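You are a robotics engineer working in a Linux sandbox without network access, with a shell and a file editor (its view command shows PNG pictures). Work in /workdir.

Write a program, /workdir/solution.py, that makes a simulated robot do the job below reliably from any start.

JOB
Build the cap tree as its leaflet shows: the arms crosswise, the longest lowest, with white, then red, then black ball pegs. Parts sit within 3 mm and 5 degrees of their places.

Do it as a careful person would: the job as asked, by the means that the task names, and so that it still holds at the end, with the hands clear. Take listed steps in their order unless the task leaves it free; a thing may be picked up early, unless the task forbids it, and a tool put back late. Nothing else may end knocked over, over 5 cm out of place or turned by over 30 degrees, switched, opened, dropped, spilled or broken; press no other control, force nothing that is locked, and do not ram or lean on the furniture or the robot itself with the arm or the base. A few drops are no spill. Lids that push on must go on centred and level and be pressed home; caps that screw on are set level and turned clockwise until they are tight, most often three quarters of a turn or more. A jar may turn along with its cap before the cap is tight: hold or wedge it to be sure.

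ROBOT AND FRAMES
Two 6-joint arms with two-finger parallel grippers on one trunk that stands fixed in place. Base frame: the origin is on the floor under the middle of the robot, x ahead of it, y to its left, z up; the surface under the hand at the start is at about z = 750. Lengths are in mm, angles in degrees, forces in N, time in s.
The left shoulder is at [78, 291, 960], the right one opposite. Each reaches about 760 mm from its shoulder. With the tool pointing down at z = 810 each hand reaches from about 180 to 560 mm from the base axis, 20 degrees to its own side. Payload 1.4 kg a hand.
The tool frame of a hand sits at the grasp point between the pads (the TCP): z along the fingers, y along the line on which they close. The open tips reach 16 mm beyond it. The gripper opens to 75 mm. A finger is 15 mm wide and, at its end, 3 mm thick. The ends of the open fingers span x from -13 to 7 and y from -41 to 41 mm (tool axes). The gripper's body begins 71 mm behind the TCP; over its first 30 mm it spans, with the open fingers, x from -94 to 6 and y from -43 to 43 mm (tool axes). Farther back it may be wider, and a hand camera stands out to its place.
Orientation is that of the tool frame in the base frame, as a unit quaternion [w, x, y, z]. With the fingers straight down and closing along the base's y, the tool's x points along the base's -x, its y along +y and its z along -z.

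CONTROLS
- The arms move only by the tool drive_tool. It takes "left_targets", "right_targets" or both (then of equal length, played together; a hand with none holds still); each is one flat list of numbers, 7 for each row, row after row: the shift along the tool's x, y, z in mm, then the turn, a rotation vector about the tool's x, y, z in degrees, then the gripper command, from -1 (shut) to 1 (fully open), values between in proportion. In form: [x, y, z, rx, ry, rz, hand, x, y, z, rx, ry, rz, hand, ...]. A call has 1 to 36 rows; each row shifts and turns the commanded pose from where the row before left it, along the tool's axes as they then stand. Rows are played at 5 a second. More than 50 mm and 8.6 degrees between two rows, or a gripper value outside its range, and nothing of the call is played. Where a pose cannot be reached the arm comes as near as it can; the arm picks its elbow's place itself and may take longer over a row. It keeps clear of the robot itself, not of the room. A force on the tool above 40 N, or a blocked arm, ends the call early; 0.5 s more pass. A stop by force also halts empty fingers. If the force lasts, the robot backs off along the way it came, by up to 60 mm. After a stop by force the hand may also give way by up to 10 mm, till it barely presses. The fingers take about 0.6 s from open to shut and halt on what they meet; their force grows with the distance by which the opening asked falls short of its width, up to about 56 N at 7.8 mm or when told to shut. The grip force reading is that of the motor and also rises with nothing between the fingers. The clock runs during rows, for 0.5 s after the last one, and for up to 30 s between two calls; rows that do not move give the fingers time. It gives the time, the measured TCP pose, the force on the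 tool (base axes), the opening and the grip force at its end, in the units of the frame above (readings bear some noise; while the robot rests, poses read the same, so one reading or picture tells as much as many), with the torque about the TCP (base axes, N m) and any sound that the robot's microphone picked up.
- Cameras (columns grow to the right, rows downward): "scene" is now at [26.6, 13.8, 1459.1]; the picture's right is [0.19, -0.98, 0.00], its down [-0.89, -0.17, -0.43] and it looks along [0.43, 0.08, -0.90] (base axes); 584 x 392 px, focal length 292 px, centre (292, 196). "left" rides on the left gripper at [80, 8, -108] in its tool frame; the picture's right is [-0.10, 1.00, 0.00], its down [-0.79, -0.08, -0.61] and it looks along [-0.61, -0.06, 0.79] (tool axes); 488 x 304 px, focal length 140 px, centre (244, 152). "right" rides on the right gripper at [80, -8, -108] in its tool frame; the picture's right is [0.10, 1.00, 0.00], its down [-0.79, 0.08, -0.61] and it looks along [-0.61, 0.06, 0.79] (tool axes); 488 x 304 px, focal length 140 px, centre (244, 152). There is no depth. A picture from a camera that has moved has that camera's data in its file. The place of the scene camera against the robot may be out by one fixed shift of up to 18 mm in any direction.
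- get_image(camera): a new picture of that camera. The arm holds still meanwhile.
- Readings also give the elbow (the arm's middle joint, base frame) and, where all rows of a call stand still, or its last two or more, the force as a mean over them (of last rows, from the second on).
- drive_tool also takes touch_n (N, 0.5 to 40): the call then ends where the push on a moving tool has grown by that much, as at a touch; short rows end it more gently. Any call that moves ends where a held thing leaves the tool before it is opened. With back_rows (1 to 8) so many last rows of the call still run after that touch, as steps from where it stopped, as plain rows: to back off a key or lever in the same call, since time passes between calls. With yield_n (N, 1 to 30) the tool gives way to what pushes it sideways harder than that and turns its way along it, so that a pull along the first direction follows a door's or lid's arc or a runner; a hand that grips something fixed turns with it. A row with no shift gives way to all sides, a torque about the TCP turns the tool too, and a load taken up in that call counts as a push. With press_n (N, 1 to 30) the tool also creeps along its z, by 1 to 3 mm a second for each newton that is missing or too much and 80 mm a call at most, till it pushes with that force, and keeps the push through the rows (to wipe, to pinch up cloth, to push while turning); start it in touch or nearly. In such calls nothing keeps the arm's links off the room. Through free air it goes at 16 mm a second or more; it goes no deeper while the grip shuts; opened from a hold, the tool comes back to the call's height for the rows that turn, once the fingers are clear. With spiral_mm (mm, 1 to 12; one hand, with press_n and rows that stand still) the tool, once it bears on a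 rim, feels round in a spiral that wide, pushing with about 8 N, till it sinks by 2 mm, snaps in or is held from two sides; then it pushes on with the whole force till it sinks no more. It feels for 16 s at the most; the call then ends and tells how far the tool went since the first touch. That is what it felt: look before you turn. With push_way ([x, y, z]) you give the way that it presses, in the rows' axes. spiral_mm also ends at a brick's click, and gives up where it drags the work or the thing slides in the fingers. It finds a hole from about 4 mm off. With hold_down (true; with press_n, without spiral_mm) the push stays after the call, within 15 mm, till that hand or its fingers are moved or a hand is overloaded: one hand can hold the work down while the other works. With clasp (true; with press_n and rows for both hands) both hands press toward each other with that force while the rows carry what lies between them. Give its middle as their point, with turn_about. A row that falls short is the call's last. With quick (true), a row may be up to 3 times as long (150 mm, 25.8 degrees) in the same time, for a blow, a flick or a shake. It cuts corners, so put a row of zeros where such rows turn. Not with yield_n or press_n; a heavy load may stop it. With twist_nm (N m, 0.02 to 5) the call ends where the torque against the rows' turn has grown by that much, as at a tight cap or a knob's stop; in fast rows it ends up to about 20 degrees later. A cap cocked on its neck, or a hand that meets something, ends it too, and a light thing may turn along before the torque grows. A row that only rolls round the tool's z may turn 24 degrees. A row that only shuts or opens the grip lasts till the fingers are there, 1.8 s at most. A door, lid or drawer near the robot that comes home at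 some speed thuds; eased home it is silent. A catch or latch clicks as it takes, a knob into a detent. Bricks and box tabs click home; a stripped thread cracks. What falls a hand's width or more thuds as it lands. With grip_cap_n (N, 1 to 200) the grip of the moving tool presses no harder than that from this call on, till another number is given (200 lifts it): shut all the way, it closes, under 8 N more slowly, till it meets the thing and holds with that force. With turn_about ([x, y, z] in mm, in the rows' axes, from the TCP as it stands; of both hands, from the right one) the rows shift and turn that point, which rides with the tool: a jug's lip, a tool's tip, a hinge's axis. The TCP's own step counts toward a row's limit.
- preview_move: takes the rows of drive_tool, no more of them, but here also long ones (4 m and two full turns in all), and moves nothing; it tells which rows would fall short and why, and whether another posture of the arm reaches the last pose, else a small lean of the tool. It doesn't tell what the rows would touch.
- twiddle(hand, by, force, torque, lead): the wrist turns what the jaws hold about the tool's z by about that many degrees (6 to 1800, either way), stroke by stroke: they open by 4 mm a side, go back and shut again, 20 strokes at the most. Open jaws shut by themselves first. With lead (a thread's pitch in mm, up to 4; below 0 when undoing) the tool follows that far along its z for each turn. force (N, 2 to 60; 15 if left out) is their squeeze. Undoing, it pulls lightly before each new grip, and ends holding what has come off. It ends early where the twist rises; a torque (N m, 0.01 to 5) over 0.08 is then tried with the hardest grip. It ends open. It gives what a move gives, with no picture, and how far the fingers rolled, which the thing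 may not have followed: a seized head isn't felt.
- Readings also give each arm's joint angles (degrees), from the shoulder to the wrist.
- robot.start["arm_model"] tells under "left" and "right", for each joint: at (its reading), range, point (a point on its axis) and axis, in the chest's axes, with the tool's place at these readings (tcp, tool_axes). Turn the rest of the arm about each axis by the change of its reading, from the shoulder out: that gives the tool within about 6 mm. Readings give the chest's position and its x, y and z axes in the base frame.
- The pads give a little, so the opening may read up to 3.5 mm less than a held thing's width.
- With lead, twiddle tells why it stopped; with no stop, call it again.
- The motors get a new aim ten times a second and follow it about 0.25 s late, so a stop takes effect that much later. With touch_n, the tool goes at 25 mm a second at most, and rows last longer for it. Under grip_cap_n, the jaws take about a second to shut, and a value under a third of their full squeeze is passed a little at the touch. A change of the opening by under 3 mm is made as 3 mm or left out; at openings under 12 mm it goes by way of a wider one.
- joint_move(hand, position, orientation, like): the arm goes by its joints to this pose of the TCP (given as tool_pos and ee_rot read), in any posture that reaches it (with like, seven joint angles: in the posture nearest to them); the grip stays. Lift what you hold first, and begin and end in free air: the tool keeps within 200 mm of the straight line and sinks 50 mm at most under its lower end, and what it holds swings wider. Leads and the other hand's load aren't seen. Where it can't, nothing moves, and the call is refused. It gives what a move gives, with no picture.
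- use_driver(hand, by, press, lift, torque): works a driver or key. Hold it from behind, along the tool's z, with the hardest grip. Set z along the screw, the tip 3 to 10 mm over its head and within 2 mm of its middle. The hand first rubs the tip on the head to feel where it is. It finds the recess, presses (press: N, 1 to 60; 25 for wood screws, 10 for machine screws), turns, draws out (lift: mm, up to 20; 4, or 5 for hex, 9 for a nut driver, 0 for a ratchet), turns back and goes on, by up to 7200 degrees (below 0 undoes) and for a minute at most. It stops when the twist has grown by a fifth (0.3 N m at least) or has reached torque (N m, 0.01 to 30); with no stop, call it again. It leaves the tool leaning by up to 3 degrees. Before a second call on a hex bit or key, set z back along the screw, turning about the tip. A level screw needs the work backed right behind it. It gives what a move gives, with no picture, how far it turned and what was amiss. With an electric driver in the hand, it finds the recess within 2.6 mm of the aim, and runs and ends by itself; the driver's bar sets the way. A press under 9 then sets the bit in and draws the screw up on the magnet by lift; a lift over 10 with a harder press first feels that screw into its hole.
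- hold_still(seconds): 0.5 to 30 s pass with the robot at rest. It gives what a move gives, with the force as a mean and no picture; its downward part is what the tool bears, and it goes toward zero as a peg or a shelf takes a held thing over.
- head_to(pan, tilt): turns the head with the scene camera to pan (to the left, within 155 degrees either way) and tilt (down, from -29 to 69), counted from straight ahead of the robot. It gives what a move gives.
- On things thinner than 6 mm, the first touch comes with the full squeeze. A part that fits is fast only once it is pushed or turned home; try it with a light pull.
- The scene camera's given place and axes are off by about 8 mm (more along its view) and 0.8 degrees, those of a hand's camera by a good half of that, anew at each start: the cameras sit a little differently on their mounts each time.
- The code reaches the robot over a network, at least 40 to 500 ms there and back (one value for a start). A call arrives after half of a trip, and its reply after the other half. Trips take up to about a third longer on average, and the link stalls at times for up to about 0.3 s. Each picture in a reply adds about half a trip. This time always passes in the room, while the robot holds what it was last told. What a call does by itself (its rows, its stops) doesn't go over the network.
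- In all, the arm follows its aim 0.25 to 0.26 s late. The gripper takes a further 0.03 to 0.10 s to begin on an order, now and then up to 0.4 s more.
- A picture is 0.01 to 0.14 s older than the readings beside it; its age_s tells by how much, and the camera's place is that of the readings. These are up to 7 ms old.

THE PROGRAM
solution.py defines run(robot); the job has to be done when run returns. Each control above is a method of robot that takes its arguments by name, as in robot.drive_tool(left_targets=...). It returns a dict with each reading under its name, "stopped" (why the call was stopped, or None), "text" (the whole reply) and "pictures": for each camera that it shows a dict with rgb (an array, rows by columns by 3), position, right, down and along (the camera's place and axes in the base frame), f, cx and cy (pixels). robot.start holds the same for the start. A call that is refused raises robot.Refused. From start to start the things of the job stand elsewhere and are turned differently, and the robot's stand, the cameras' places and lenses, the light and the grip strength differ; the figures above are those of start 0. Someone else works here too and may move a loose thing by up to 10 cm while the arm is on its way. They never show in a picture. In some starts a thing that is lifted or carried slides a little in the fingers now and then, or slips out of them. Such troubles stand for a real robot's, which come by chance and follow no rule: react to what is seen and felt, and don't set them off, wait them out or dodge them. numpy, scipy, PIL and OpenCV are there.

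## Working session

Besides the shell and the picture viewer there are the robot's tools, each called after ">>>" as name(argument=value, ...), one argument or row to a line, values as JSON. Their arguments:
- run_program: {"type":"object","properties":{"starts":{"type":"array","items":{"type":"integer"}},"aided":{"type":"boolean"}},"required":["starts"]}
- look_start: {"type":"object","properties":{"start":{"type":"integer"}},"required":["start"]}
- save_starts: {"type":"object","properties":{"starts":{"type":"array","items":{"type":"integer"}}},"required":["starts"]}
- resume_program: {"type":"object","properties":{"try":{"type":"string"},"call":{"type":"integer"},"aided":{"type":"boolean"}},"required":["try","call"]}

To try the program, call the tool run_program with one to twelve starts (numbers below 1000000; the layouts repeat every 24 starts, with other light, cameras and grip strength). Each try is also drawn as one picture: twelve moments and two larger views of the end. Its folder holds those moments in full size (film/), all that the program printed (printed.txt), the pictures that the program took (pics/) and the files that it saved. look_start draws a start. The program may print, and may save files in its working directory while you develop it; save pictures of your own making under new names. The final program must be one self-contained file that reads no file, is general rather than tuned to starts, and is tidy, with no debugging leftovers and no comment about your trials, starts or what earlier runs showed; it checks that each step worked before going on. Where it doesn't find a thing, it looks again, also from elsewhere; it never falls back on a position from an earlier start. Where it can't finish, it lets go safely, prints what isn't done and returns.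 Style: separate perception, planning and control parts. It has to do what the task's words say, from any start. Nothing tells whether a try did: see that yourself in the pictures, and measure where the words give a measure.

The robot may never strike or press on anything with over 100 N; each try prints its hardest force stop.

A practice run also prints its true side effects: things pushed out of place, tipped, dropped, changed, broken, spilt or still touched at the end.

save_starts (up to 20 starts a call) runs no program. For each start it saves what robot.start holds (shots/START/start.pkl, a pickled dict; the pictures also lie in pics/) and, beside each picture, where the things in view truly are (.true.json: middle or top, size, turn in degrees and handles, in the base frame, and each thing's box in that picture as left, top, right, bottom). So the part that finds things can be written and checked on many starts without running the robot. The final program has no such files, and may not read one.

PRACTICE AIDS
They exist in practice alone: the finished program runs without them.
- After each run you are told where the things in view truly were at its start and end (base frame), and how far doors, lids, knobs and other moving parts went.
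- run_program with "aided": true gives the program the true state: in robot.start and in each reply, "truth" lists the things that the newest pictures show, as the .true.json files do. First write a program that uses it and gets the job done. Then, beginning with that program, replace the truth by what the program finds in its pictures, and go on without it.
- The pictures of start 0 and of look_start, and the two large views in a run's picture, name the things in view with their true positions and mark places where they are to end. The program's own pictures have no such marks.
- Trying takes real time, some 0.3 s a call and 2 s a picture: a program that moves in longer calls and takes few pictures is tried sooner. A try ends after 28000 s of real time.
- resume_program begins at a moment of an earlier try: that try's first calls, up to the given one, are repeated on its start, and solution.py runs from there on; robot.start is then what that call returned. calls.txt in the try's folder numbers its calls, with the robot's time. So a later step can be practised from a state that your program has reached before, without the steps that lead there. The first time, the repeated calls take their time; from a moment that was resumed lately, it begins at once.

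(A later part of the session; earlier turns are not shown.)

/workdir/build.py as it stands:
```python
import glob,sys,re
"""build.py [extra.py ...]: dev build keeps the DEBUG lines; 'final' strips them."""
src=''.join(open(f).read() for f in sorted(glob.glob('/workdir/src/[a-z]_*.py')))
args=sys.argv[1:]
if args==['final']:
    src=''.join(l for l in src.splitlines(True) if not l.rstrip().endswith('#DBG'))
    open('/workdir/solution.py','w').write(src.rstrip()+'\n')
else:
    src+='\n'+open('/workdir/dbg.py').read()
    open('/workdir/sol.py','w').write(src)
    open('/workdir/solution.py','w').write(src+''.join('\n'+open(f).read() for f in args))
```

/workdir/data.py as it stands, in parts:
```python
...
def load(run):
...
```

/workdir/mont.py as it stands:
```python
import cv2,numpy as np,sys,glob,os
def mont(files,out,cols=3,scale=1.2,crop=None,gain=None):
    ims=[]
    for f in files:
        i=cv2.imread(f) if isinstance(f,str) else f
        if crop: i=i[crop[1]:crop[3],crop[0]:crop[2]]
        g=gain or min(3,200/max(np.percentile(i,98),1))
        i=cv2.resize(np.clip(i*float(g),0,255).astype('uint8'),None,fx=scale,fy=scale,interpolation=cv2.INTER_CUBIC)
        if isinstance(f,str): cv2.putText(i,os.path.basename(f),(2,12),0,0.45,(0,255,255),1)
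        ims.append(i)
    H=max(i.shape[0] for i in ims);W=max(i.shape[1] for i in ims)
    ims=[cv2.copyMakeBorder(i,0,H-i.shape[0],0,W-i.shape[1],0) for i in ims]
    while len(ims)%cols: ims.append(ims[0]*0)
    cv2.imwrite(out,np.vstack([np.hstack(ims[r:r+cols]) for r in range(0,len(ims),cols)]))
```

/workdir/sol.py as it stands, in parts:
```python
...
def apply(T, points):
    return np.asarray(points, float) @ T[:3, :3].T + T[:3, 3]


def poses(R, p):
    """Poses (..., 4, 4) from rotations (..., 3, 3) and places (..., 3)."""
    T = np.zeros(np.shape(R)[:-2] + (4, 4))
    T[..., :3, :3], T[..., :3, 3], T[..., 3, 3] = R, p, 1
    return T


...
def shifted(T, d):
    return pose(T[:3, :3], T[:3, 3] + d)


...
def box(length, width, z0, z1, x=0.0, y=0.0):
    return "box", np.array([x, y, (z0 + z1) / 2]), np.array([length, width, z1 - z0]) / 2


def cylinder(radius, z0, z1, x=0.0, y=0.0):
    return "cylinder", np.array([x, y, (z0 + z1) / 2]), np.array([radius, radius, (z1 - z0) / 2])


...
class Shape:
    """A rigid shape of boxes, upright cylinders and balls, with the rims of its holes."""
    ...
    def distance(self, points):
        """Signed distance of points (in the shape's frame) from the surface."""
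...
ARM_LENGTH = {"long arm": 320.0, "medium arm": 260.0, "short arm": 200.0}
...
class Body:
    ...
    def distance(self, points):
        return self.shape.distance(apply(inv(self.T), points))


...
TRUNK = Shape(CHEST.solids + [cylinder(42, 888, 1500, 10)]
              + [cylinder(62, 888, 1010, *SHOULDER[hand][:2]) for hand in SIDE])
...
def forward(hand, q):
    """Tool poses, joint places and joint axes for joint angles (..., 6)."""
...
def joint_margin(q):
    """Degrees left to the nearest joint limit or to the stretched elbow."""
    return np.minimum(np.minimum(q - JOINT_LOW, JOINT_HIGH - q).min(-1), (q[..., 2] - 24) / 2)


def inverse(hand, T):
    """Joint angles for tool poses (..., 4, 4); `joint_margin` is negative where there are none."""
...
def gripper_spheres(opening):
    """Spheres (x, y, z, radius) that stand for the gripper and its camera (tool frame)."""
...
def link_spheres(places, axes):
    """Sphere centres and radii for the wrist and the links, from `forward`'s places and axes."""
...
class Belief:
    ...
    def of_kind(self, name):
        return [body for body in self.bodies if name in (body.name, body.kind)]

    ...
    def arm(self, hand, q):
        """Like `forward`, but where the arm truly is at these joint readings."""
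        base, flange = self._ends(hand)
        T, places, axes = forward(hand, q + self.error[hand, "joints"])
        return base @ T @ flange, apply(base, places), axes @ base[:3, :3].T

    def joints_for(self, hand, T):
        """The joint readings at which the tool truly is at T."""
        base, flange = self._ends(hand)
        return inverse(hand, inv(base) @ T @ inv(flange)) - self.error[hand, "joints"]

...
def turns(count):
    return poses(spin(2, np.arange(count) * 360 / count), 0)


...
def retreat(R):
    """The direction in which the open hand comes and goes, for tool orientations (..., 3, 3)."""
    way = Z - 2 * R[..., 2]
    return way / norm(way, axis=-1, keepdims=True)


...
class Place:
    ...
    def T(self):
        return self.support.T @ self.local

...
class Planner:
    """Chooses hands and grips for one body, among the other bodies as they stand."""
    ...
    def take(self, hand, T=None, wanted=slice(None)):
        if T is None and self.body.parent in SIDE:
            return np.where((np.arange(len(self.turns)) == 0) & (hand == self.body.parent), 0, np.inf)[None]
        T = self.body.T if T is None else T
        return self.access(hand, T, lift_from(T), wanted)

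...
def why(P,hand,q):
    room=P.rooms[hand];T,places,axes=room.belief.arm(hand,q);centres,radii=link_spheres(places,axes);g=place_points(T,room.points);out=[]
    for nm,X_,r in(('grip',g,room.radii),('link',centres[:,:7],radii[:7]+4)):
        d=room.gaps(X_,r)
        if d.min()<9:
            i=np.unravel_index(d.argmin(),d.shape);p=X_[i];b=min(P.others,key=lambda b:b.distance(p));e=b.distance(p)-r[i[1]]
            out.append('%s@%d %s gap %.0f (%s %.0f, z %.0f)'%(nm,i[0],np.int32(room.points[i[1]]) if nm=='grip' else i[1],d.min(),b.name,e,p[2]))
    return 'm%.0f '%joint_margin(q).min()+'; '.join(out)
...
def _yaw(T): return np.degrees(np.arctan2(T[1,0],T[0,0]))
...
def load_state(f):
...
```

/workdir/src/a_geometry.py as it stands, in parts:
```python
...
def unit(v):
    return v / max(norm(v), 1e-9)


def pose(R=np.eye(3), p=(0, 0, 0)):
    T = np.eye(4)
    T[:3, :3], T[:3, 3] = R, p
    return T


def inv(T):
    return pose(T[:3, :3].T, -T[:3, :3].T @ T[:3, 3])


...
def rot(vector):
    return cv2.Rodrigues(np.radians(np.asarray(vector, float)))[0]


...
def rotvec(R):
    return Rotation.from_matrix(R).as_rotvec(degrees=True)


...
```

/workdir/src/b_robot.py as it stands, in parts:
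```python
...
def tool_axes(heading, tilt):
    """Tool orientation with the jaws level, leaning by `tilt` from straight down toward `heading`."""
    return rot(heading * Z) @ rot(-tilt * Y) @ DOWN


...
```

```bash
cd /workdir; grep -n "PLAN\|MOVE\|TROUBLE" runs/017_start29/log.txt | cut -c1-220 | head -40; grep -n -B3 -A1 "TROUBLE" runs/017_start29/log.txt | cut -c1-200 | sed -n 1,45p; ls runs/017_start29/*.pkl; cat u12.py
```

```text
47:PLAN la 0.2 bb 0.0 wp 1.1 wp 0.1 ma 40.0 bb 8.5 rp 0.8 rp 2.0 sa 5.9E tt 0.5 bp 3.0 bp 0.5
48:MOVE short arm [358.7 203.6 765.2] left cost 4.4 stop [390.4 332.2 758.2] t0 griptilt 29 op 51 z [ 50.   0. -87.] [ 50.   0. -87.]
55:TROUBLE the short arm is not where it was
69:PLAN la 1.2 bb 0.0 wp 1.7 wp 0.0 ma 11.9 bb 8.3 rp 0.8 rp 2.2 sa 5.9 tt 0.5 bp 3.0 bp 0.5
70:MOVE long arm [361.3 267.6 765.1] left cost 1.2 direct griptilt 10 op 51 z [ 18.  -1. -98.] [ 17.   0. -99.]
136:PLAN bb 0.0 wp 1.7 wp 0.0 ma 12.0 bb 8.4 rp 0.8 rp 2.0 sa 6.3E tt 0.5 bp 3.0 bp 0.5
137:MOVE short arm [425.4 183.5 764.7] left cost 4.8 stop [428.4 214.8 758.1] t0 griptilt 5 op 51 z [  -8.   -1. -100.] [  -4.    8. -100.]
177:PLAN bb 0.0 wp 1.7 wp 0.0 ma 11.7 bb 8.3 rp 0.8 rp 2.2 sa 0.9 tt 0.5 bp 3.0 bp 0.5
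178:MOVE block [ 274.2 -247.9  800.5] right cost 0.0 direct griptilt 29 op 51 z [  8.  49. -87.] [ 50.   1. -87.]
239:PLAN wp 1.7 wp 0.0 ma 11.7 bb 8.3 rp 0.8 rp 2.2 sa 0.9 tt 0.5 bp 2.8 bp 0.4
240:MOVE white peg [ 373.8 -373.8  769.5] right cost 1.7 direct griptilt 42 op 55 z [ 14. -53. -84.] [-42.  53. -74.]
299:PLAN wp 0.0 ma 11.8 bb 8.3 rp 0.8 rp 2.2 sa 0.9 tt 0.5 bp 2.8 bp 0.4
300:MOVE white peg [ 235.5 -107.8  802.3] left cost 0.0 direct griptilt 29 op 55 z [-46. -19. -87.] [ 13. -48. -87.]
361:PLAN ma 11.9 bb 8.3 rp 0.8 rp 2.2 sa 0.9 tt 0.5 bp 2.6 bp 0.5
362:MOVE medium arm [389.6 420.3 756.8] left cost 37.5 stop [ 306.3 -419.8  750.1] t0 griptilt 50 op 51 z [ 77.  -6. -63.] [ 47. -61. -63.]
364:TROUBLE no free way for the left arm
365:PLAN ma 14.6 bb 8.3 rp 0.8 rp 2.2 sa 0.9 tt 0.5 bp 2.6 bp 0.5
366:TROUBLE no way to bring the medium arm to its place
378:PLAN ma 14.5 bb 8.3 rp 0.8 rp 2.2 sa 0.9 tt 0.5 bp 2.7 bp 0.5
379:TROUBLE no way to bring the medium arm to its place
391:PLAN ma 13.6 bb 8.3 rp 0.8 rp 2.1 sa 0.9 tt 0.5 bp 2.6 bp 0.5
392:MOVE medium arm [390.  420.4 756.9] left cost 36.8 stop [ 306.1 -419.5  750.1] t0 griptilt 50 op 51 z [ 77.  -6. -63.] [ 47. -62. -63.]
397:TROUBLE the left arm met something on its way
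398:PLAN ma 16.3 bb 8.3 rp 0.8 rp 2.1 sa 0.9 tt 0.5 bp 2.6 bp 0.5
399:MOVE medium arm [390.  420.4 756.9] left cost 39.8 stop [ 306.1 -419.5  750.1] t0 griptilt 50 op 51 z [ 77.  -6. -63.] [ 47. -62. -63.]
403:TROUBLE the left arm met something on its way
404:PLAN ma 18.8 bb 8.3 rp 0.8 rp 2.1 sa 0.9 tt 0.5 bp 2.6 bp 0.5
405:TROUBLE no way to bring the medium arm to its place
417:PLAN ma 18.3 bb 8.2 rp 0.8 rp 2.1 sa 0.9 tt 0.5 bp 2.5 bp 0.5
418:TROUBLE no way to bring the medium arm to its place
430:PLAN ma 19.7 bb 8.3 rp 2.1 rp 1.0 sa 0.9 tt 0.5 bp 2.5 bp 0.4
431:TROUBLE no way to bring the medium arm to its place
443:PLAN ma 18.3 bb 8.3 rp 0.8 rp 2.1 sa 0.9 tt 0.5 bp 2.6 bp 0.5
444:MOVE medium arm [391.1 420.3 757. ] left cost 39.8 stop [ 306.4 -419.3  750.2] t0 griptilt 50 op 51 z [ 77.  -6. -63.] [ 47. -62. -63.]
449:TROUBLE the left arm met something on its way
450:PLAN ma 20.2 bb 8.3 rp 0.8 rp 2.1 sa 0.9 tt 0.5 bp 2.6 bp 0.5
451:TROUBLE no way to bring the medium arm to its place
463:PLAN ma 22.1 bb 8.3 rp 0.8 rp 2.2 sa 0.9 tt 0.5 bp 2.5 bp 0.4
464:TROUBLE no way to bring the medium arm to its place
476:PLAN ma 20.4 bb 8.3 rp 0.8 rp 2.2 sa 0.9 tt 0.5 bp 2.6 bp 0.5
52-look 13 left t203 reg 0.61 bb:85/55 la:93/95 ff:69/92 ma:89/51 sa:12/33? bb:78/23 rp:82/74
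53-   recapture short arm here -39.1 0.13 best -9.6 0.34 c0.57 [55.9 -7.7 -1.   1.6 -1.4  0.6] False
54-   confirm q0.13 c0.33 short arm [362.1 202.  765.2] tilt 0 err None
55:TROUBLE the short arm is not where it was
56-play left 12 {} lag [ 1.5  1.2  1.8 -0.1 -0.2 -0.5] F [ 0.2  0.3 -0.9] gap 52.10 False
--
361-PLAN ma 11.9 bb 8.3 rp 0.8 rp 2.2 sa 0.9 tt 0.5 bp 2.6 bp 0.5
362-MOVE medium arm [389.6 420.3 756.8] left cost 37.5 stop [ 306.3 -419.8  750.1] t0 griptilt 50 op 51 z [ 77.  -6. -63.] [ 47. -61. -63.]
363-play left 3 {} lag [-0.1  0.3  1.1  0.2 -0.3  0.1] F [ 0.9  0.3 -0.6] gap 51.30 False
364:TROUBLE no free way for the left arm
365-PLAN ma 14.6 bb 8.3 rp 0.8 rp 2.2 sa 0.9 tt 0.5 bp 2.6 bp 0.5
366:TROUBLE no way to bring the medium arm to its place
367-play left 18 {} lag [ 0.1  1.1 -1.  -0.5 -0.2 -0.3] F [0.2 0.7 1.4] gap 51.30 False
--
376-play right 12 {} lag [ 0.4  1.3 -0.3 -0.  -0.1  0.5] F [-0.5  0.3 -0.5] gap 55.90 False
377-look 61 right t625 reg 0.75 bb:76/96 la:80/85 ff:58/96 sa:80/64 bb:85/76 tt:67/95 wp:70/93 rp:84/84 bp:83/56
378-PLAN ma 14.5 bb 8.3 rp 0.8 rp 2.2 sa 0.9 tt 0.5 bp 2.7 bp 0.5
379:TROUBLE no way to bring the medium arm to its place
380-play right 11 {} lag [-0.4 -0.1  0.6 -0.2  0.1  0.3] F [ 1.1 -0.1  0.5] gap 55.90 False
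--
394-play right 28 {} lag [-1.4 -0.3  0.5 -0.  -0.   0.2] F [ 0.2 -0.3  0.3] gap 55.90 False
395-play left 14 {} lag [  0.5 -23.8  -1.3  -1.   -0.2  -1.4] F [1.5 0.1 0.1] gap 51.30 True
396-play left 4 {} lag [-2.4 -1.4 -0.1  0.1  0.   0.1] F [ 1.1 -0.2 -0.3] gap 51.30 False
397:TROUBLE the left arm met something on its way
398-PLAN ma 16.3 bb 8.3 rp 0.8 rp 2.1 sa 0.9 tt 0.5 bp 2.6 bp 0.5
--
400-play left 3 {} lag [-0.1  0.1 -0.   0.  -0.  -0.1] F [ 0.  -0.7  1. ] gap 51.30 False
401-play left 3 {} lag [ -3.4 -22.7  -0.9  -0.6   0.   -1.1] F [ 0.1  1.3 -1.3] gap 51.30 True
402-play left 4 {} lag [-0.1 -1.  -1.  -0.2 -0.  -0.2] F [ 0.2 -1.3  1.9] gap 51.30 False
403:TROUBLE the left arm met something on its way
404-PLAN ma 18.8 bb 8.3 rp 0.8 rp 2.1 sa 0.9 tt 0.5 bp 2.6 bp 0.5
405:TROUBLE no way to bring the medium arm to its place
406-play left 13 {} lag [-0.4  0.7  1.9  0.5  0.1 -0. ] F [ 0.  1. -1.] gap 51.30 False
--
415-play right 10 {} lag [ 0.5 -0.   0.3  0.1  0.3 -0.2] F [-1.6  1.5 -0.9] gap 55.90 False
416-look 71 right t736 reg 0.73 bb:73/94 tt:69/97 rp:82/85 rp:82/88 bp:83/71 bp:79/63
417-PLAN ma 18.3 bb 8.2 rp 0.8 rp 2.1 sa 0.9 tt 0.5 bp 2.5 bp 0.5
418:TROUBLE no way to bring the medium arm to its place
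419-play right 28 {} lag [-1.1  0.9  1.8 -0.2 -0.   0.1] F [ 1.   0.7 -1. ] gap 55.90 False
--
428-play right 7 {} lag [ 0.2 -0.6 -0.7 -0.2  0.2  0.1] F [2.1 0.1 1.9] gap 55.90 False
429-look 76 right t779 reg 0.80 bb:87/75 bb:77/80 tt:62/94 rp:86/88 rp:77/92 bp:75/87 bp:88/64
430-PLAN ma 19.7 bb 8.3 rp 2.1 rp 1.0 sa 0.9 tt 0.5 bp 2.5 bp 0.4
431:TROUBLE no way to bring the medium arm to its place
432-play right 20 {} lag [-0.7 -0.2  1.   0.1  0.   0.1] F [ 0.9 -1.1  1.1] gap 55.90 False
runs/017_start29/states1.pkl
runs/017_start29/states10.pkl
runs/017_start29/states11.pkl
runs/017_start29/states12.pkl
runs/017_start29/states13.pkl
runs/017_start29/states14.pkl
runs/017_start29/states15.pkl
runs/017_start29/states16.pkl
runs/017_start29/states17.pkl
runs/017_start29/states2.pkl
runs/017_start29/states3.pkl
runs/017_start29/states4.pkl
runs/017_start29/states5.pkl
runs/017_start29/states6.pkl
runs/017_start29/states7.pkl
runs/017_start29/states8.pkl
runs/017_start29/states9.pkl
runs/017_start29/statet101.pkl
runs/017_start29/statet106.pkl
runs/017_start29/statet111.pkl
runs/017_start29/statet116.pkl
runs/017_start29/statet121.pkl
runs/017_start29/statet126.pkl
runs/017_start29/statet13.pkl
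runs/017_start29/statet131.pkl
runs/017_start29/statet56.pkl
runs/017_start29/statet61.pkl
runs/017_start29/statet66.pkl
runs/017_start29/statet71.pkl
runs/017_start29/statet76.pkl
runs/017_start29/statet81.pkl
runs/017_start29/statet86.pkl
runs/017_start29/statet91.pkl
runs/017_start29/statet96.pkl
from sol import *
import pickle,time,sys
S=Space()
for n in sys.argv[1:]:
    B,C=pickle.load(open('v/state%s.pkl'%n,'rb'));S.set_clutter(C);print(n,[T[:2,3] for T in C.boxes])
    for h in SIDE: B.moved(h,forward(h,PARKED[h])[0])
    b=B.of_kind('medium arm')[0];places=tree_places(B.of_kind('foot')[0],0);R=Rehearsal(B,S,places);pl=places[4];t=time.time()
    P=R.planner(b,pl);explain(P,b.T);explain(P.rough,b.T);m=P.bring(pl);print('  cost %.1f'%m.cost,m.place is pl,'%.0fs'%(time.time()-t))
    if not m.body: continue
    T=b.T@m.grip;q=B.joints_for(m.hand,shifted(T,m.grips.standoff*retreat(T[:3,:3])));room=Room(B,S,P.others+[b],m.hand,m.grips.opening);t=time.time()
    path=room.route(PARKED[m.hand],q);print('  in',T[:3,3],T[:3,2]*10,None if path is None else (len(path),room.clearance(path).min()),'%.1fs'%(time.time()-t))
    room=Room(B,S,P.others,m.hand,34,(b.shape,inv(m.grip)));t=time.time()
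    path=room.route(B.joints_for(m.hand,shifted(T,LIFT*Z)),B.joints_for(m.hand,shifted(m.place.T@m.turn@m.grip,(m.place.depth+30)*Z)));print('  out',None if path is None else (len(path),room.clearance(path).min()),'%.1fs'%(time.time()-t))
```

View /workdir/runs/017_start29/film.png

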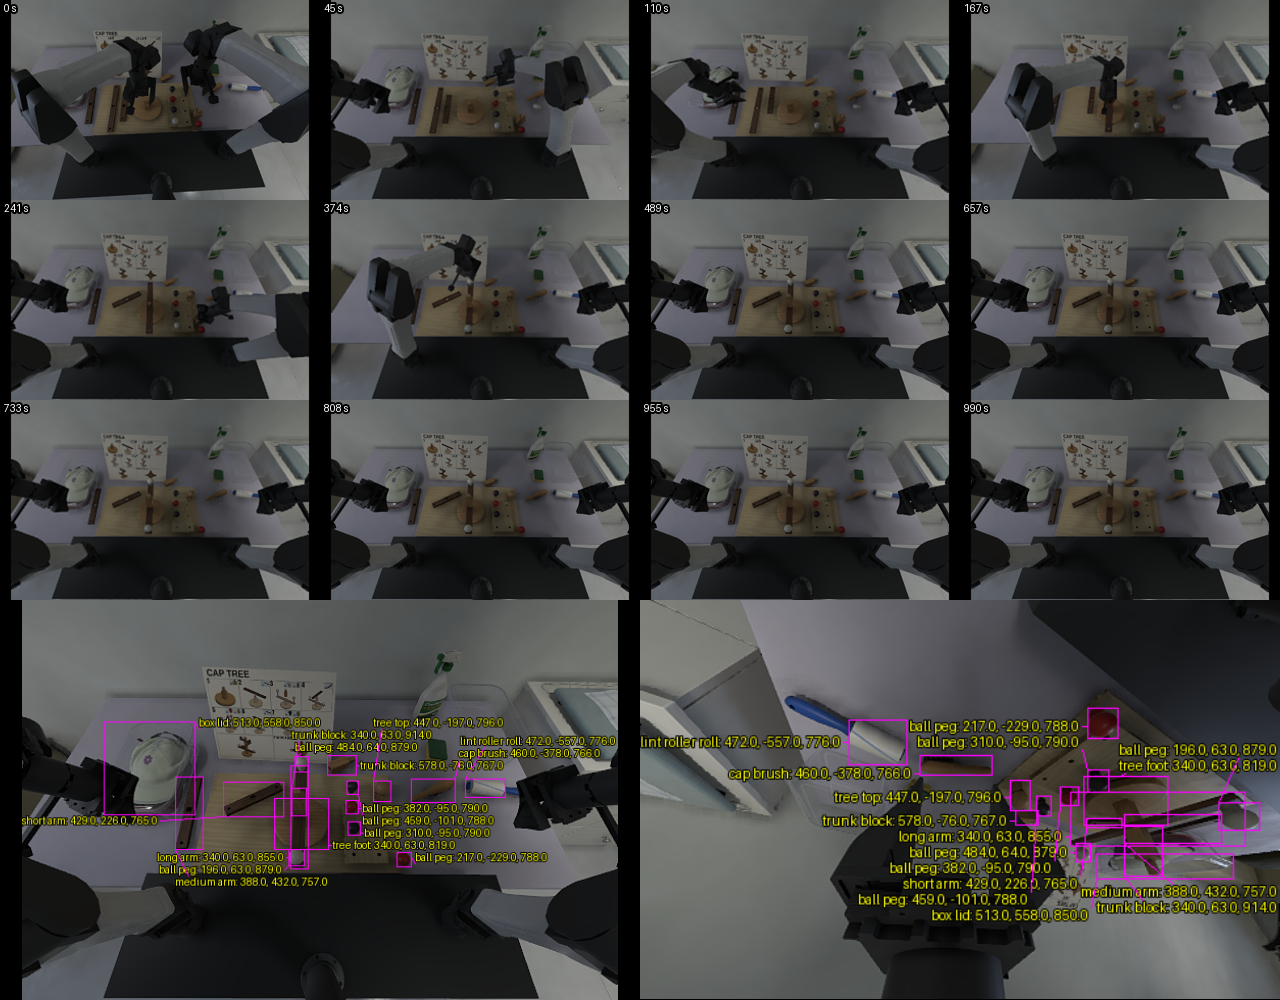

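```bash
cd /workdir; cat runs/017_start29/printed.txt | head; cat > t22.py <<'E'
from sol import *
B,C,S,places=load_state('runs/017_start29/statet66.pkl')
print(C.boxes[0][:3,3],_yaw(C.boxes[0]) if 0 else np.degrees(np.arctan2(C.boxes[0][1,0],C.boxes[0][0,0])),B.bodies[0].T[:3,3],ARM_LENGTH)
q=B.joints['left'];T,pl,ax=forward('left',q);print(q,T[:3,3],T[:3,2]*100, B.arm('left',q)[0][:3,3],B.error['left','base'],B.error['left','joints'])
c,r=link_spheres(pl,ax);print(c,TRUNK.distance(c)-r)
g=gripper_spheres(51);d=TRUNK.distance(apply(T,g[:,:3]))-g[:,3];print(d.min(),g[d.argmin()],apply(T,g[d.argmin(),:3]))
b=B.of_kind('medium arm')[0];print(b.T[:3,3],b.T[:3,0]*100)
S.shunned=[]
P=Planner(B,S,B.bodies,b).rough
c=P.take('left').min(1)+P.grips.hold
for j in np.argsort(c)[:12]:
    k=P.take('left')[j].argmin();G=P.grips.poses[j];at=b.T@P.turns[k]@G
    qq=B.joints_for('left',np.array([at,shifted(at,P.grips.standoff*retreat(at[:3,:3])),shifted(at,25*Z)]))
    print('%.1f'%c[j],at[:3,3],at[:3,2]*100,why(P,'left',qq))
E
python3 t22.py; grep -rn "out of reach" runs/*/printed.txt | cut -c1-400 | head -5
```

```text
Trouble: the short arm is not where it was.
Trouble: no free way for the left arm.
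Trouble: no way to bring the medium arm to its place.
Trouble: no way to bring the medium arm to its place.
Trouble: the left arm met something on its way.
Trouble: the left arm met something on its way.
Trouble: no way to bring the medium arm to its place.
Trouble: no way to bring the medium arm to its place.
Trouble: no way to bring the medium arm to its place.
Trouble: the left arm met something on its way.
[517. 542. 750.] 1.0 [362.3  56.9 750.1] {'long arm': 320.0, 'medium arm': 260.0, 'short arm': 200.0}
[-55.8  12.4 152.2 -20.8  50.9 -27.5] [299.6 494.5 800.2] [ 77.9   2.5 -62.7] [304.4 479.  796.4] [  7.2 -11.   -2.6   0.1  -0.5  -0.5] [ 0.2  0.3  0.3  1.   0.2 -4.4]
[[ 172.   465.1  997.5]
 [ 219.   534.4  976.2]
 [ 202.4  509.9  991.3]
 [ 103.1  363.5 1217.8]
 [ 120.3  388.9 1162.7]
 [ 137.5  414.3 1107.7]
 [ 154.8  439.7 1052.6]
 [  81.7  332.  1045.1]
 [  92.2  347.5 1130.2]] [ 67.7 102.2  90.4 146.4 101.4  73.8  70.   -9.9  70.2]
25.94642995189757 [  65.    0. -121.   12.] [166.2 475.2 826.7]
[390.  420.3 749.9] [-99.8  -6.2  -0.4]
5.6 [312.1 415.7 767.3] [ 76.7   3.8 -64. ] m7 grip@0 [-85  38 -63] gap 4 (board 128, z 873); link@1 6 gap 3 (board 239, z 1043)
5.9 [312.  417.9 770.3] [ 77.4  -6.2 -63.1] m12 grip@0 [-85  38 -63] gap 3 (board 137, z 868)
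7.6 [312.2 413.5 771. ] [ 70.2  14.4 -69.7] m6 grip@1 [  65    0 -121] gap 2 (board 66, z 833); link@1 6 gap 2 (board 247, z 1051)
16.0 [312.1 415.7 768. ] [ 70.9   3.3 -70.5] m11 grip@0 [-85  38 -63] gap -6 (board 128, z 872)
39.1 [312.  418.  770.9] [ 71.6  -7.7 -69.4] m17 grip@0 [-85  38 -63] gap -15 (board 137, z 868)
45.4 [294.  416.8 770.2] [ 77.4  -6.2 -63.1] m10 grip@1 [  45    0 -121] gap -17 (board 79, z 835)
47.1 [312.2 413.4 771.5] [ 63.8  14.8 -75.6] m11 grip@1 [  88    8 -118] gap -17 (board 64, z 830)
47.6 [312.1 415.7 768.5] [ 64.5   2.8 -76.4] m15 grip@0 [-69  38 -63] gap -18 (board 119, z 861)
49.0 [294.1 414.6 767.3] [ 76.7   3.8 -64. ] m4 grip@1 [  45    0 -121] gap -10 (board 72, z 833); link@1 6 gap -18 (board 243, z 1045)
69.8 [294.1 414.6 767.9] [ 70.9   3.3 -70.5] m8 grip@1 [  45    0 -121] gap -24 (board 81, z 845); link@1 6 gap 6 (board 251, z 1054)
71.1 [330.2 414.7 770.4] [ 76.1  13.8 -63.4] m5 grip@0 [-55  36 -44] gap -24 (board 101, z 846); link@1 6 gap 1 (board 235, z 1040)
74.3 [294.3 412.4 770.9] [ 70.2  14.4 -69.7] m3 grip@1 [  45    0 -121] gap -24 (board 79, z 847); link@1 6 gap -20 (board 249, z 1051)
runs/004_start0/printed.txt:11:left hand out of reach, approached as far as the arm can: row 5 (row 5: joint 4 at its end (1 is at the shoulder); short by 30.0 mm and 0.0 degrees)
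runs/004_start0/printed.txt:24:dict_keys(['stopped', 'text', 'time_s', 'left_tool_pos', 'left_ee_rot', 'left_ft_force', 'left_moment', 'left_finger_gap', 'left_finger_force', 'left_joint angles', 'left_elbow', 'left hand out of reach, approached as far as the arm can', 'right_tool_pos', 'right_ee_rot', 'right_ft_force', 'right_moment', 'right_finger_gap', 'right_finger_force', 'right_joint angles'
runs/015_start41/printed.txt:3:Trying again: the left arm was stopped on its way (left hand out of reach, approached as far as the arm can).
runs/015_start41/printed.txt:25:<run_path>.Trouble: the left arm was stopped on its way (left hand out of reach, approached as far as the arm can)
```

```bash
cd /workdir; cat src/a_geometry.py | sed -n 1,75p | grep -n "^def \|^import\|^from" ; cat src/a_geometry.py src/b_robot.py > solution.py; cat >> solution.py <<'E'

def run(robot):
    import re,pickle
    r=robot.start;w,x,y,z=r['left_ee_rot'];T0=pose(Rotation.from_quat([x,y,z,w]).as_matrix(),r['left_tool_pos'])
    out=[]
    def probe(aims,tag):
        rows=[];a=T0
        for T in aims:
            s=inv(a)@T;a=T;rows+=[*s[:3,3],*rotvec(s[:3,:3]),0.36]
        p=robot.preview_move(left_targets=[float(v) for v in rows])
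        out.append((tag,aims,p['text']))
    for t in (10,20,30,35,40,45,50,60):
        for lean in (0,-15):
            for yy,zz in((432,772),(432,800),(200,772)):
                R=rot(-lean*X)@tool_axes(0,t)
                probe([pose(R,[400-5*k,yy,zz]) for k in range(36)],(t,lean,yy,zz))
    pickle.dump(out,open('prev.pkl','wb'))
    print(out[24][0],out[24][2][:1500])
E
```

```text
6:from collections import Counter
7:from itertools import islice, permutations, product
9:import cv2
10:import numpy as np
11:from scipy.ndimage import distance_transform_edt, map_coordinates
12:from scipy.sparse.csgraph import dijkstra
13:from scipy.spatial.transform import Rotation
23:def unit(v):
27:def pose(R=np.eye(3), p=(0, 0, 0)):
33:def inv(T):
37:def apply(T, points):
41:def poses(R, p):
48:def place_points(T, points):
53:def shifted(T, d):
57:def at_level(xy, z):
61:def rot(vector):
65:def spin(axis, degrees):
74:def rotvec(R):
```

>>> run_program(
  starts=[29],
)

```text
start 29: the program ran to its end; ended at 6 s after 48 calls; force stops 0; side effects: none; picture: runs/018_start29/film.png
truly, at the start (base frame, mm): tree foot middle [340.0, 63.0, 819.0], turned 91.0 degrees; long arm middle [362.0, 280.0, 765.0], turned 0.0 degrees; ball peg middle [238.0, -95.0, 790.0], turned -90.0 degrees; ball peg middle [376.0, -369.0, 766.0], turned -149.0 degrees; trunk block middle [578.0, -76.0, 767.0], turned 27.0 degrees; medium arm middle [388.0, 432.0, 757.0], turned 4.0 degrees; ball peg middle [382.0, -95.0, 790.0], turned -90.0 degrees; ball peg middle [217.0, -229.0, 788.0], turned 114.0 degrees; trunk block middle [277.0, -234.0, 810.0], turned -8.0 degrees; short arm middle [362.0, 215.0, 765.0], turned 0.0 degrees; ball peg middle [459.0, -101.0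, 788.0], turned 115.0 degrees; ball peg middle [310.0, -95.0, 790.0], turned -90.0 degrees; tree top middle [447.0, -197.0, 796.0], turned 62.0 degrees; cap tree board middle [363.0, 70.0, 761.0], turned -90.0 degrees; cap brush middle [459.0, -378.0, 766.0], turned -62.0 degrees
truly, at the end (base frame, mm): tree foot middle [340.0, 63.0, 819.0], turned 91.0 degrees; long arm middle [362.0, 280.0, 765.0], turned 0.0 degrees; ball peg middle [238.0, -95.0, 790.0], turned -90.0 degrees; ball peg middle [376.0, -369.0, 766.0], turned -149.0 degrees; trunk block middle [578.0, -76.0, 767.0], turned 27.0 degrees; medium arm middle [388.0, 432.0, 757.0], turned 4.0 degrees; ball peg middle [382.0, -95.0, 790.0], turned -90.0 degrees; ball peg middle [217.0, -229.0, 788.0], turned 114.0 degrees; trunk block middle [277.0, -234.0, 810.0], turned -8.0 degrees; short arm middle [362.0, 215.0, 765.0], turned 0.0 degrees; ball peg middle [459.0, -101.0, 788.0], turned 115.0 degrees; ball peg middle [310.0, -95.0, 790.0], turned -90.0 degrees; tree top middle [447.0, -197.0, 796.0], turned 62.0 degrees; cap tree board middle [363.0, 70.0, 761.0], turned -90.0 degrees; cap brush middle [459.0, -378.0, 766.0], turned -62.0 degrees
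(40, 0, 432, 772) left hand would fall short: row 18, 19, 20, 21, 22, 23, 24, 25, 26, 27, 28, 29, 30, 31, 32, 33, 34, 35, 36 (row 18: the arm would meet the robot's body; short by 5.0 mm and 0.0 degrees; no clear posture reaches the last pose from here; it does with the tool turned by [-11.0, 0.0, -10.0] degrees about the base axes)
```

```bash
cd /workdir; python3 build.py; cat > t23.py <<'E'
from sol import *
import pickle,re
g=gripper_spheres(51)
for tag,aims,text in pickle.load(open('runs/018_start29/prev.pkl','rb')):
    m=re.search(r'row (\d+): ([^;]*);',text)
    if not m: print(tag,'ok');continue
    T=aims[int(m[1])-1];q=inverse('left',T);_,pl,ax=forward('left',q);c,r=link_spheres(pl,ax)
    d=TRUNK.distance(apply(T,g[:,:3]))-g[:,3];l=(TRUNK.distance(c)-r)[:7]
    print(tag,'x %d'%T[0,3],m[2][-14:],'m%d'%joint_margin(q),'grip %d'%d.min(),g[d.argmin(),:3],'at',np.int32(apply(T,g[d.argmin(),:3])),'link %d #%d'%(l.min(),l.argmin()))
E
python3 t23.py
```

```text
(10, 0, 432, 772) ok
(10, 0, 432, 800) ok
(10, 0, 200, 772) ok
(10, -15, 432, 772) x 265 e robot's body m27 grip -9 [  88.   -8. -118.] at [157 398 867] link 83 #5
(10, -15, 432, 800) ok
(10, -15, 200, 772) x 265 e robot's body m38 grip -9 [  88.   -8. -118.] at [157 166 867] link 108 #5
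(20, 0, 432, 772) x 295 e robot's body m31 grip 4 [  88.   -8. -118.] at [171 424 852] link 92 #5
(20, 0, 432, 800) ok
(20, 0, 200, 772) x 295 e robot's body m27 grip 4 [  88.   -8. -118.] at [171 192 852] link 84 #5
(20, -15, 432, 772) x 295 e robot's body m24 grip 4 [  88.    8. -118.] at [171 418 852] link 75 #6
(20, -15, 432, 800) ok
(20, -15, 200, 772) x 295 e robot's body m35 grip 4 [  88.    8. -118.] at [171 186 852] link 101 #5
(30, 0, 432, 772) x 305 e robot's body m25 grip 11 [  88.   -8. -118.] at [169 424 830] link 76 #6
(30, 0, 432, 800) x 305 e robot's body m27 grip 2 [  88.   -8. -118.] at [169 424 858] link 80 #6
(30, 0, 200, 772) x 310 e robot's body m21 grip 14 [  88.   -8. -118.] at [174 192 830] link 65 #6
(30, -15, 432, 772) x 310 e robot's body m18 grip 14 [  88.    8. -118.] at [174 424 830] link 55 #6
(30, -15, 432, 800) x 310 e robot's body m20 grip 7 [  88.   -8. -118.] at [174 409 854] link 58 #6
(30, -15, 200, 772) x 310 e robot's body m29 grip 14 [  88.    8. -118.] at [174 192 830] link 87 #5
(35, 0, 432, 772) x 310 e robot's body m21 grip 20 [  88.   -8. -118.] at [170 424 818] link 66 #6
(35, 0, 432, 800) x 310 e robot's body m23 grip 3 [  88.   -8. -118.] at [170 424 846] link 69 #6
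(35, 0, 200, 772) x 315 e robot's body m18 grip 23 [  88.   -8. -118.] at [175 192 818] link 54 #6
(35, -15, 432, 772) x 315 e robot's body m15 grip 23 [  88.    8. -118.] at [175 427 818] link 45 #6
(35, -15, 432, 800) x 315 e robot's body m17 grip 8 [  88.    8. -118.] at [175 427 846] link 47 #6
(35, -15, 200, 772) x 315 e robot's body m25 grip 23 [  88.    8. -118.] at [175 195 818] link 79 #5
(40, 0, 432, 772) x 315 e robot's body m18 grip 32 [  88.   -8. -118.] at [171 424 805] link 56 #6
(40, 0, 432, 800) x 315 e robot's body m20 grip 10 [  88.   -8. -118.] at [171 424 833] link 58 #6
(40, 0, 200, 772) x 315 e robot's body m14 grip 32 [  88.   -8. -118.] at [171 192 805] link 40 #6
(40, -15, 432, 772) x 315 e robot's body m11 grip 31 [  88.    8. -118.] at [171 430 806] link 33 #6
(40, -15, 432, 800) x 315 e robot's body m13 grip 9 [  88.    8. -118.] at [171 430 834] link 33 #6
(40, -15, 200, 772) x 315 e robot's body m21 grip 31 [  88.    8. -118.] at [171 198 806] link 66 #6
(45, 0, 432, 772) x 315 e robot's body m14 grip 38 [  65.    0. -121.] at [183 432 811] link 44 #6
(45, 0, 432, 800) x 315 e robot's body m16 grip 17 [  88.   -8. -118.] at [169 424 821] link 44 #6
(45, 0, 200, 772) x 315 e robot's body m10 grip 38 [  65.    0. -121.] at [183 200 811] link 27 #6
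(45, -15, 432, 772) x 315 e robot's body m7 grip 39 [  65.    0. -121.] at [183 421 810] link 22 #6
(45, -15, 432, 800) x 315 e robot's body m9 grip 16 [  88.    8. -118.] at [169 434 822] link 21 #6
(45, -15, 200, 772) x 315 e robot's body m17 grip 39 [  65.    0. -121.] at [183 189 810] link 53 #6
(50, 0, 432, 772) x 315 e robot's body m11 grip 37 [ -44.    0. -165.] at [216 432 911] link 35 #6
(50, 0, 432, 800) x 320 e robot's body m13 grip 29 [  65.    0. -121.] at [185 432 827] link 35 #6
(50, 0, 200, 772) x 315 e robot's body m6 grip 37 [ -44.    0. -165.] at [216 200 911] link 18 #6
(50, -15, 432, 772) x 315 e robot's body m4 grip 36 [ -44.    0. -165.] at [216 395 907] link 16 #6
(50, -15, 432, 800) x 320 e robot's body m6 grip 28 [  88.    8. -118.] at [173 437 810] link 13 #6
(50, -15, 200, 772) x 315 e robot's body m13 grip 36 [ -44.    0. -165.] at [216 163 907] link 40 #0
(60, 0, 432, 772) x 285 e robot's body m2 grip -18 [ -44.    0. -165.] at [164 432 892] link 6 #0
(60, 0, 432, 800) x 320 e robot's body m6 grip 25 [ -44.    0. -165.] at [199 432 920] link 17 #6
(60, 0, 200, 772) x 300  the shoulder) m-1 grip -3 [ -44.    0. -165.] at [179 200 892] link -11 #0
(60, -15, 432, 772) x 305  the shoulder) m-3 grip 1 [ -44.    0. -165.] at [184 400 888] link -10 #0
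(60, -15, 432, 800) x 320 e robot's body m0 grip 23 [ -44.    0. -165.] at [199 400 916] link 0 #0
(60, -15, 200, 772) x 295 e robot's body m4 grip -8 [ -44.    0. -165.] at [174 168 888] link 9 #0
```

```bash
cd /workdir; python3 - <<'E'
import pickle
o=pickle.load(open('runs/018_start29/prev.pkl','rb'))
for k in (0,4,7): print(o[k][0],o[k][2][:300])
E
python3 - <<'E'
import cv2,glob
from mont import mont
import numpy as np
fs=sorted(glob.glob('/workdir/runs/017_start29/pics/*_right.png'))
print(len(fs))
f=sorted(glob.glob('/workdir/runs/017_start29/o0*_right.jpg'))[:12]
mont([cv2.imread(x) for x in f],'/workdir/v/a.png',4,0.38,gain=1.5)
E
```

```text
(10, 0, 432, 772) every row is in reach
(10, -15, 432, 800) every row is in reach
(20, 0, 432, 800) every row is in reach
60
```

View /workdir/v/a.png

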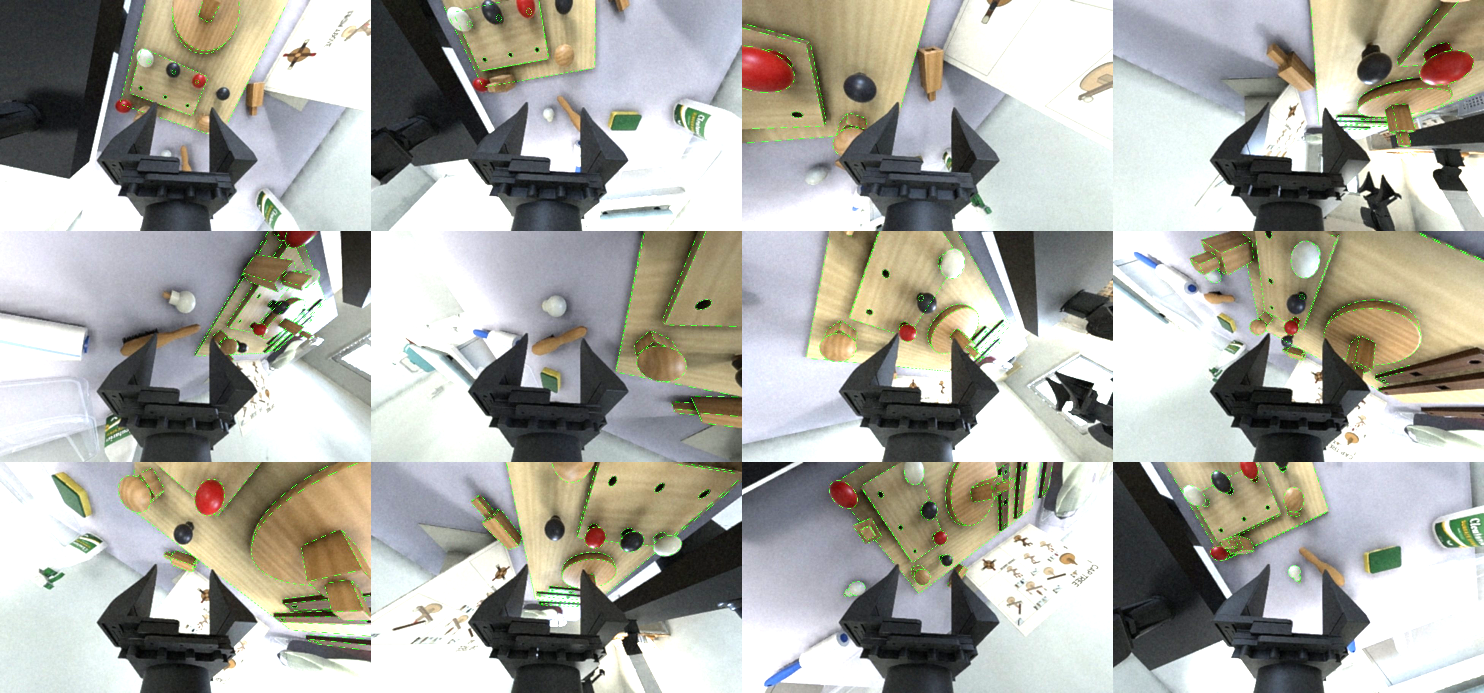

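```bash
cd /workdir; cat src/a_geometry.py src/b_robot.py > solution.py; cat >> solution.py <<'E'

def run(robot):
    import re,pickle
    r=robot.start;w,x,y,z=r['left_ee_rot'];T0=pose(Rotation.from_quat([x,y,z,w]).as_matrix(),r['left_tool_pos'])
    out=[];rng=np.random.default_rng(0)
    def probe(aims,tag):
        rows=[];a=T0
        for T in aims:
            s=inv(a)@T;a=T;rows+=[*s[:3,3],*rotvec(s[:3,:3]),0.36]
        try: p=robot.preview_move(left_targets=[float(v) for v in rows])
        except robot.Refused as e: return
        out.append((tag,aims,p['text']))
    g=gripper_spheres(51)
    def gap(T):
        q=inverse('left',T);_,pl,ax=forward('left',q);c,r=link_spheres(pl,ax)
        return min((TRUNK.distance(apply(T,g[:,:3]))-g[:,3]).min(),(TRUNK.distance(c)-r)[:3].min())
    while len(out)<900:
        R=tool_axes(rng.uniform(-180,180),rng.uniform(-40,60))@rot(rng.normal()*15*X)
        p=np.array([rng.uniform(60,380),rng.uniform(-150,650),rng.uniform(720,1050)])
        d=unit(rng.normal(size=3)+[-1,0,-.3])
        aims=np.array([pose(R,p+4*k*d) for k in range(30)])
        if joint_margin(inverse('left',aims)).min()<4 or gap(aims[0])<45 or gap(aims[-1])>-10: continue
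        probe(aims,0)
    pickle.dump(out,open('prev.pkl','wb'))
E
```

```text
(no output)
```

>>> run_program(
  starts=[29],
)

```text
start 29: the program ran to its end; ended at 143 s after 900 calls; force stops 0; side effects: none; picture: runs/019_start29/film.png
truly, at the start (base frame, mm): tree foot middle [340.0, 63.0, 819.0], turned 91.0 degrees; long arm middle [362.0, 280.0, 765.0], turned 0.0 degrees; ball peg middle [238.0, -95.0, 790.0], turned -90.0 degrees; ball peg middle [376.0, -369.0, 766.0], turned -149.0 degrees; trunk block middle [578.0, -76.0, 767.0], turned 27.0 degrees; medium arm middle [388.0, 432.0, 757.0], turned 4.0 degrees; ball peg middle [382.0, -95.0, 790.0], turned -90.0 degrees; ball peg middle [217.0, -229.0, 788.0], turned 114.0 degrees; trunk block middle [277.0, -234.0, 810.0], turned -8.0 degrees; short arm middle [362.0, 215.0, 765.0], turned 0.0 degrees; ball peg middle [459.0, -101.0, 788.0], turned 115.0 degrees; ball peg middle [310.0, -95.0, 790.0], turned -90.0 degrees; tree top middle [447.0, -197.0, 796.0], turned 62.0 degrees; cap tree board middle [363.0, 70.0, 761.0], turned -90.0 degrees; cap brush middle [459.0, -378.0, 766.0], turned -62.0 degrees
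truly, at the end (base frame, mm): tree foot middle [340.0, 63.0, 819.0], turned 91.0 degrees; long arm middle [362.0, 280.0, 765.0], turned 0.0 degrees; ball peg middle [238.0, -95.0, 790.0], turned -90.0 degrees; ball peg middle [376.0, -369.0, 766.0], turned -149.0 degrees; trunk block middle [578.0, -76.0, 767.0], turned 27.0 degrees; medium arm middle [388.0, 432.0, 757.0], turned 4.0 degrees; ball peg middle [382.0, -95.0, 790.0], turned -90.0 degrees; ball peg middle [217.0, -229.0, 788.0], turned 114.0 degrees; trunk block middle [277.0, -234.0, 810.0], turned -8.0 degrees; short arm middle [362.0, 215.0, 765.0], turned 0.0 degrees; ball peg middle [459.0, -101.0, 788.0], turned 115.0 degrees; ball peg middle [310.0, -95.0, 790.0], turned -90.0 degrees; tree top middle [447.0, -197.0, 796.0], turned 62.0 degrees; cap tree board middle [363.0, 70.0, 761.0], turned -90.0 degrees; cap brush middle [459.0, -378.0, 766.0], turned -62.0 degrees
```

```bash
cd /workdir; python3 build.py; cat > t23.py <<'E'
from sol import *
import pickle,re
from scipy.optimize import minimize
g=gripper_spheres(51);D=[];why_=Counter()
for tag,aims,text in pickle.load(open('runs/019_start29/prev.pkl','rb')):
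    m=re.search(r'row (\d+): ([^;]*);',text);why_[m[2] if m else 'ok']+=1
    if m and ('body' not in m[2] or m[1]=='1'): continue
    T=aims[int(m[1])-1] if m else aims[-1];q=inverse('left',T);_,pl,ax=forward('left',q);c,r=link_spheres(pl,ax)
    D.append((bool(m),np.vstack([apply(T,g[:,:3]),c[:3]])))
print(why_)
hit=np.array([d[0] for d in D]);Pts=np.array([d[1] for d in D]);R=np.r_[g[:,3],45,38,40]
def gaps(v):
    x,y,z0,z1,rs,zs,rn,xn=v
    plate=Shape([box(400,2*y,z0,z1,x-200)]);sh=Shape([cylinder(rs,z1,zs,60,300)]);nk=Shape([cylinder(rn,z1,1500,xn)])
    return np.stack([s.distance(Pts)-R for s in(plate,sh,nk)],1)
def cost(v):
    d=gaps(v).min((1,2));e=np.where(hit,d,np.minimum(d,0));return np.log(1+(e/4)**2).sum()
v=minimize(cost,[152,452,780,852,62,1010,42,10],method='Powell').x;print(v,cost(v))
G=gaps(v);d=G.min((1,2));w=G.min(2).argmin(1);k=G.min(1).argmin(1)
grp=np.where(k>=len(g),4+k-len(g),np.where(g[np.minimum(k,len(g)-1),2]>-70,0,np.where(g[np.minimum(k,len(g)-1),0]>0,1,np.where(g[np.minimum(k,len(g)-1),2]>-90,2,3))))
for a in range(3):
    for b,nm in enumerate('finger camera body barrel wrist kn1 kn2'.split()):
        s=hit&(w==a)&(grp==b)
        if s.any(): print('plate shoulder neck'.split()[a],nm,s.sum(),np.percentile(d[s],[0,10,50,90,100]))
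print('free',np.percentile(d[~hit],[0,5,25,50]))
for i in np.flatnonzero(hit&(d>14))[:25]: print(int(d[i]),w[i],grp[i],np.int32(Pts[i,k[i]]))
E
python3 t23.py
```

```text
Counter({"the arm would meet the robot's body": 599, 'ok': 200, 'the arm would meet the other arm': 90, 'joint 4 at its end (1 is at the shoulder)': 10, 'joint 6 at its end (1 is at the shoulder)': 1})
[ 172.4  434.1  803.5  853.4   58.8  987.5   72.4 -100.7] 602.9310474444123
plate finger 316 [-10.5  -4.5   1.2   5.9  32.5]
plate camera 89 [-22.8 -16.8  -8.4  -1.4   2.4]
plate body 18 [-20.2 -14.7  -4.3   2.5   5. ]
plate barrel 16 [-18.3 -16.6 -12.   -7.3   0.7]
plate wrist 8 [-8.9 -8.8 -4.4 -0.7  0.1]
shoulder finger 27 [-7.8  3.5 12.4 17.5 28.7]
shoulder camera 63 [-35.8 -15.1  -1.4   7.5  21.1]
shoulder body 14 [-8.9 -3.4 11.3 14.6 17.1]
shoulder barrel 1 [-4.9 -4.9 -4.9 -4.9 -4.9]
neck finger 1 [14.1 14.1 14.1 14.1 14.1]
neck kn1 3 [-0.7 -0.6  0.1  8.9 11.1]
free [-16.9 -10.    5.7  13. ]
17 1 0 [147 289 978]
20 1 1 [  71  334 1025]
17 1 0 [145 276 960]
14 1 0 [ 99 374 965]
21 1 1 [  67  350 1025]
14 0 0 [184 210 862]
26 0 0 [ 97 401 881]
28 0 0 [ 87 395 883]
15 1 2 [148 321 993]
17 1 2 [148 268 992]
14 1 0 [124 353 931]
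28 1 0 [136 345 926]
16 1 0 [ 84 384 954]
32 0 0 [151 253 887]
17 1 0 [146 320 984]
14 1 0 [135 339 965]
20 0 0 [139 186 875]
17 1 0 [148 293 982]
14 2 0 [  -6   28 1114]
```

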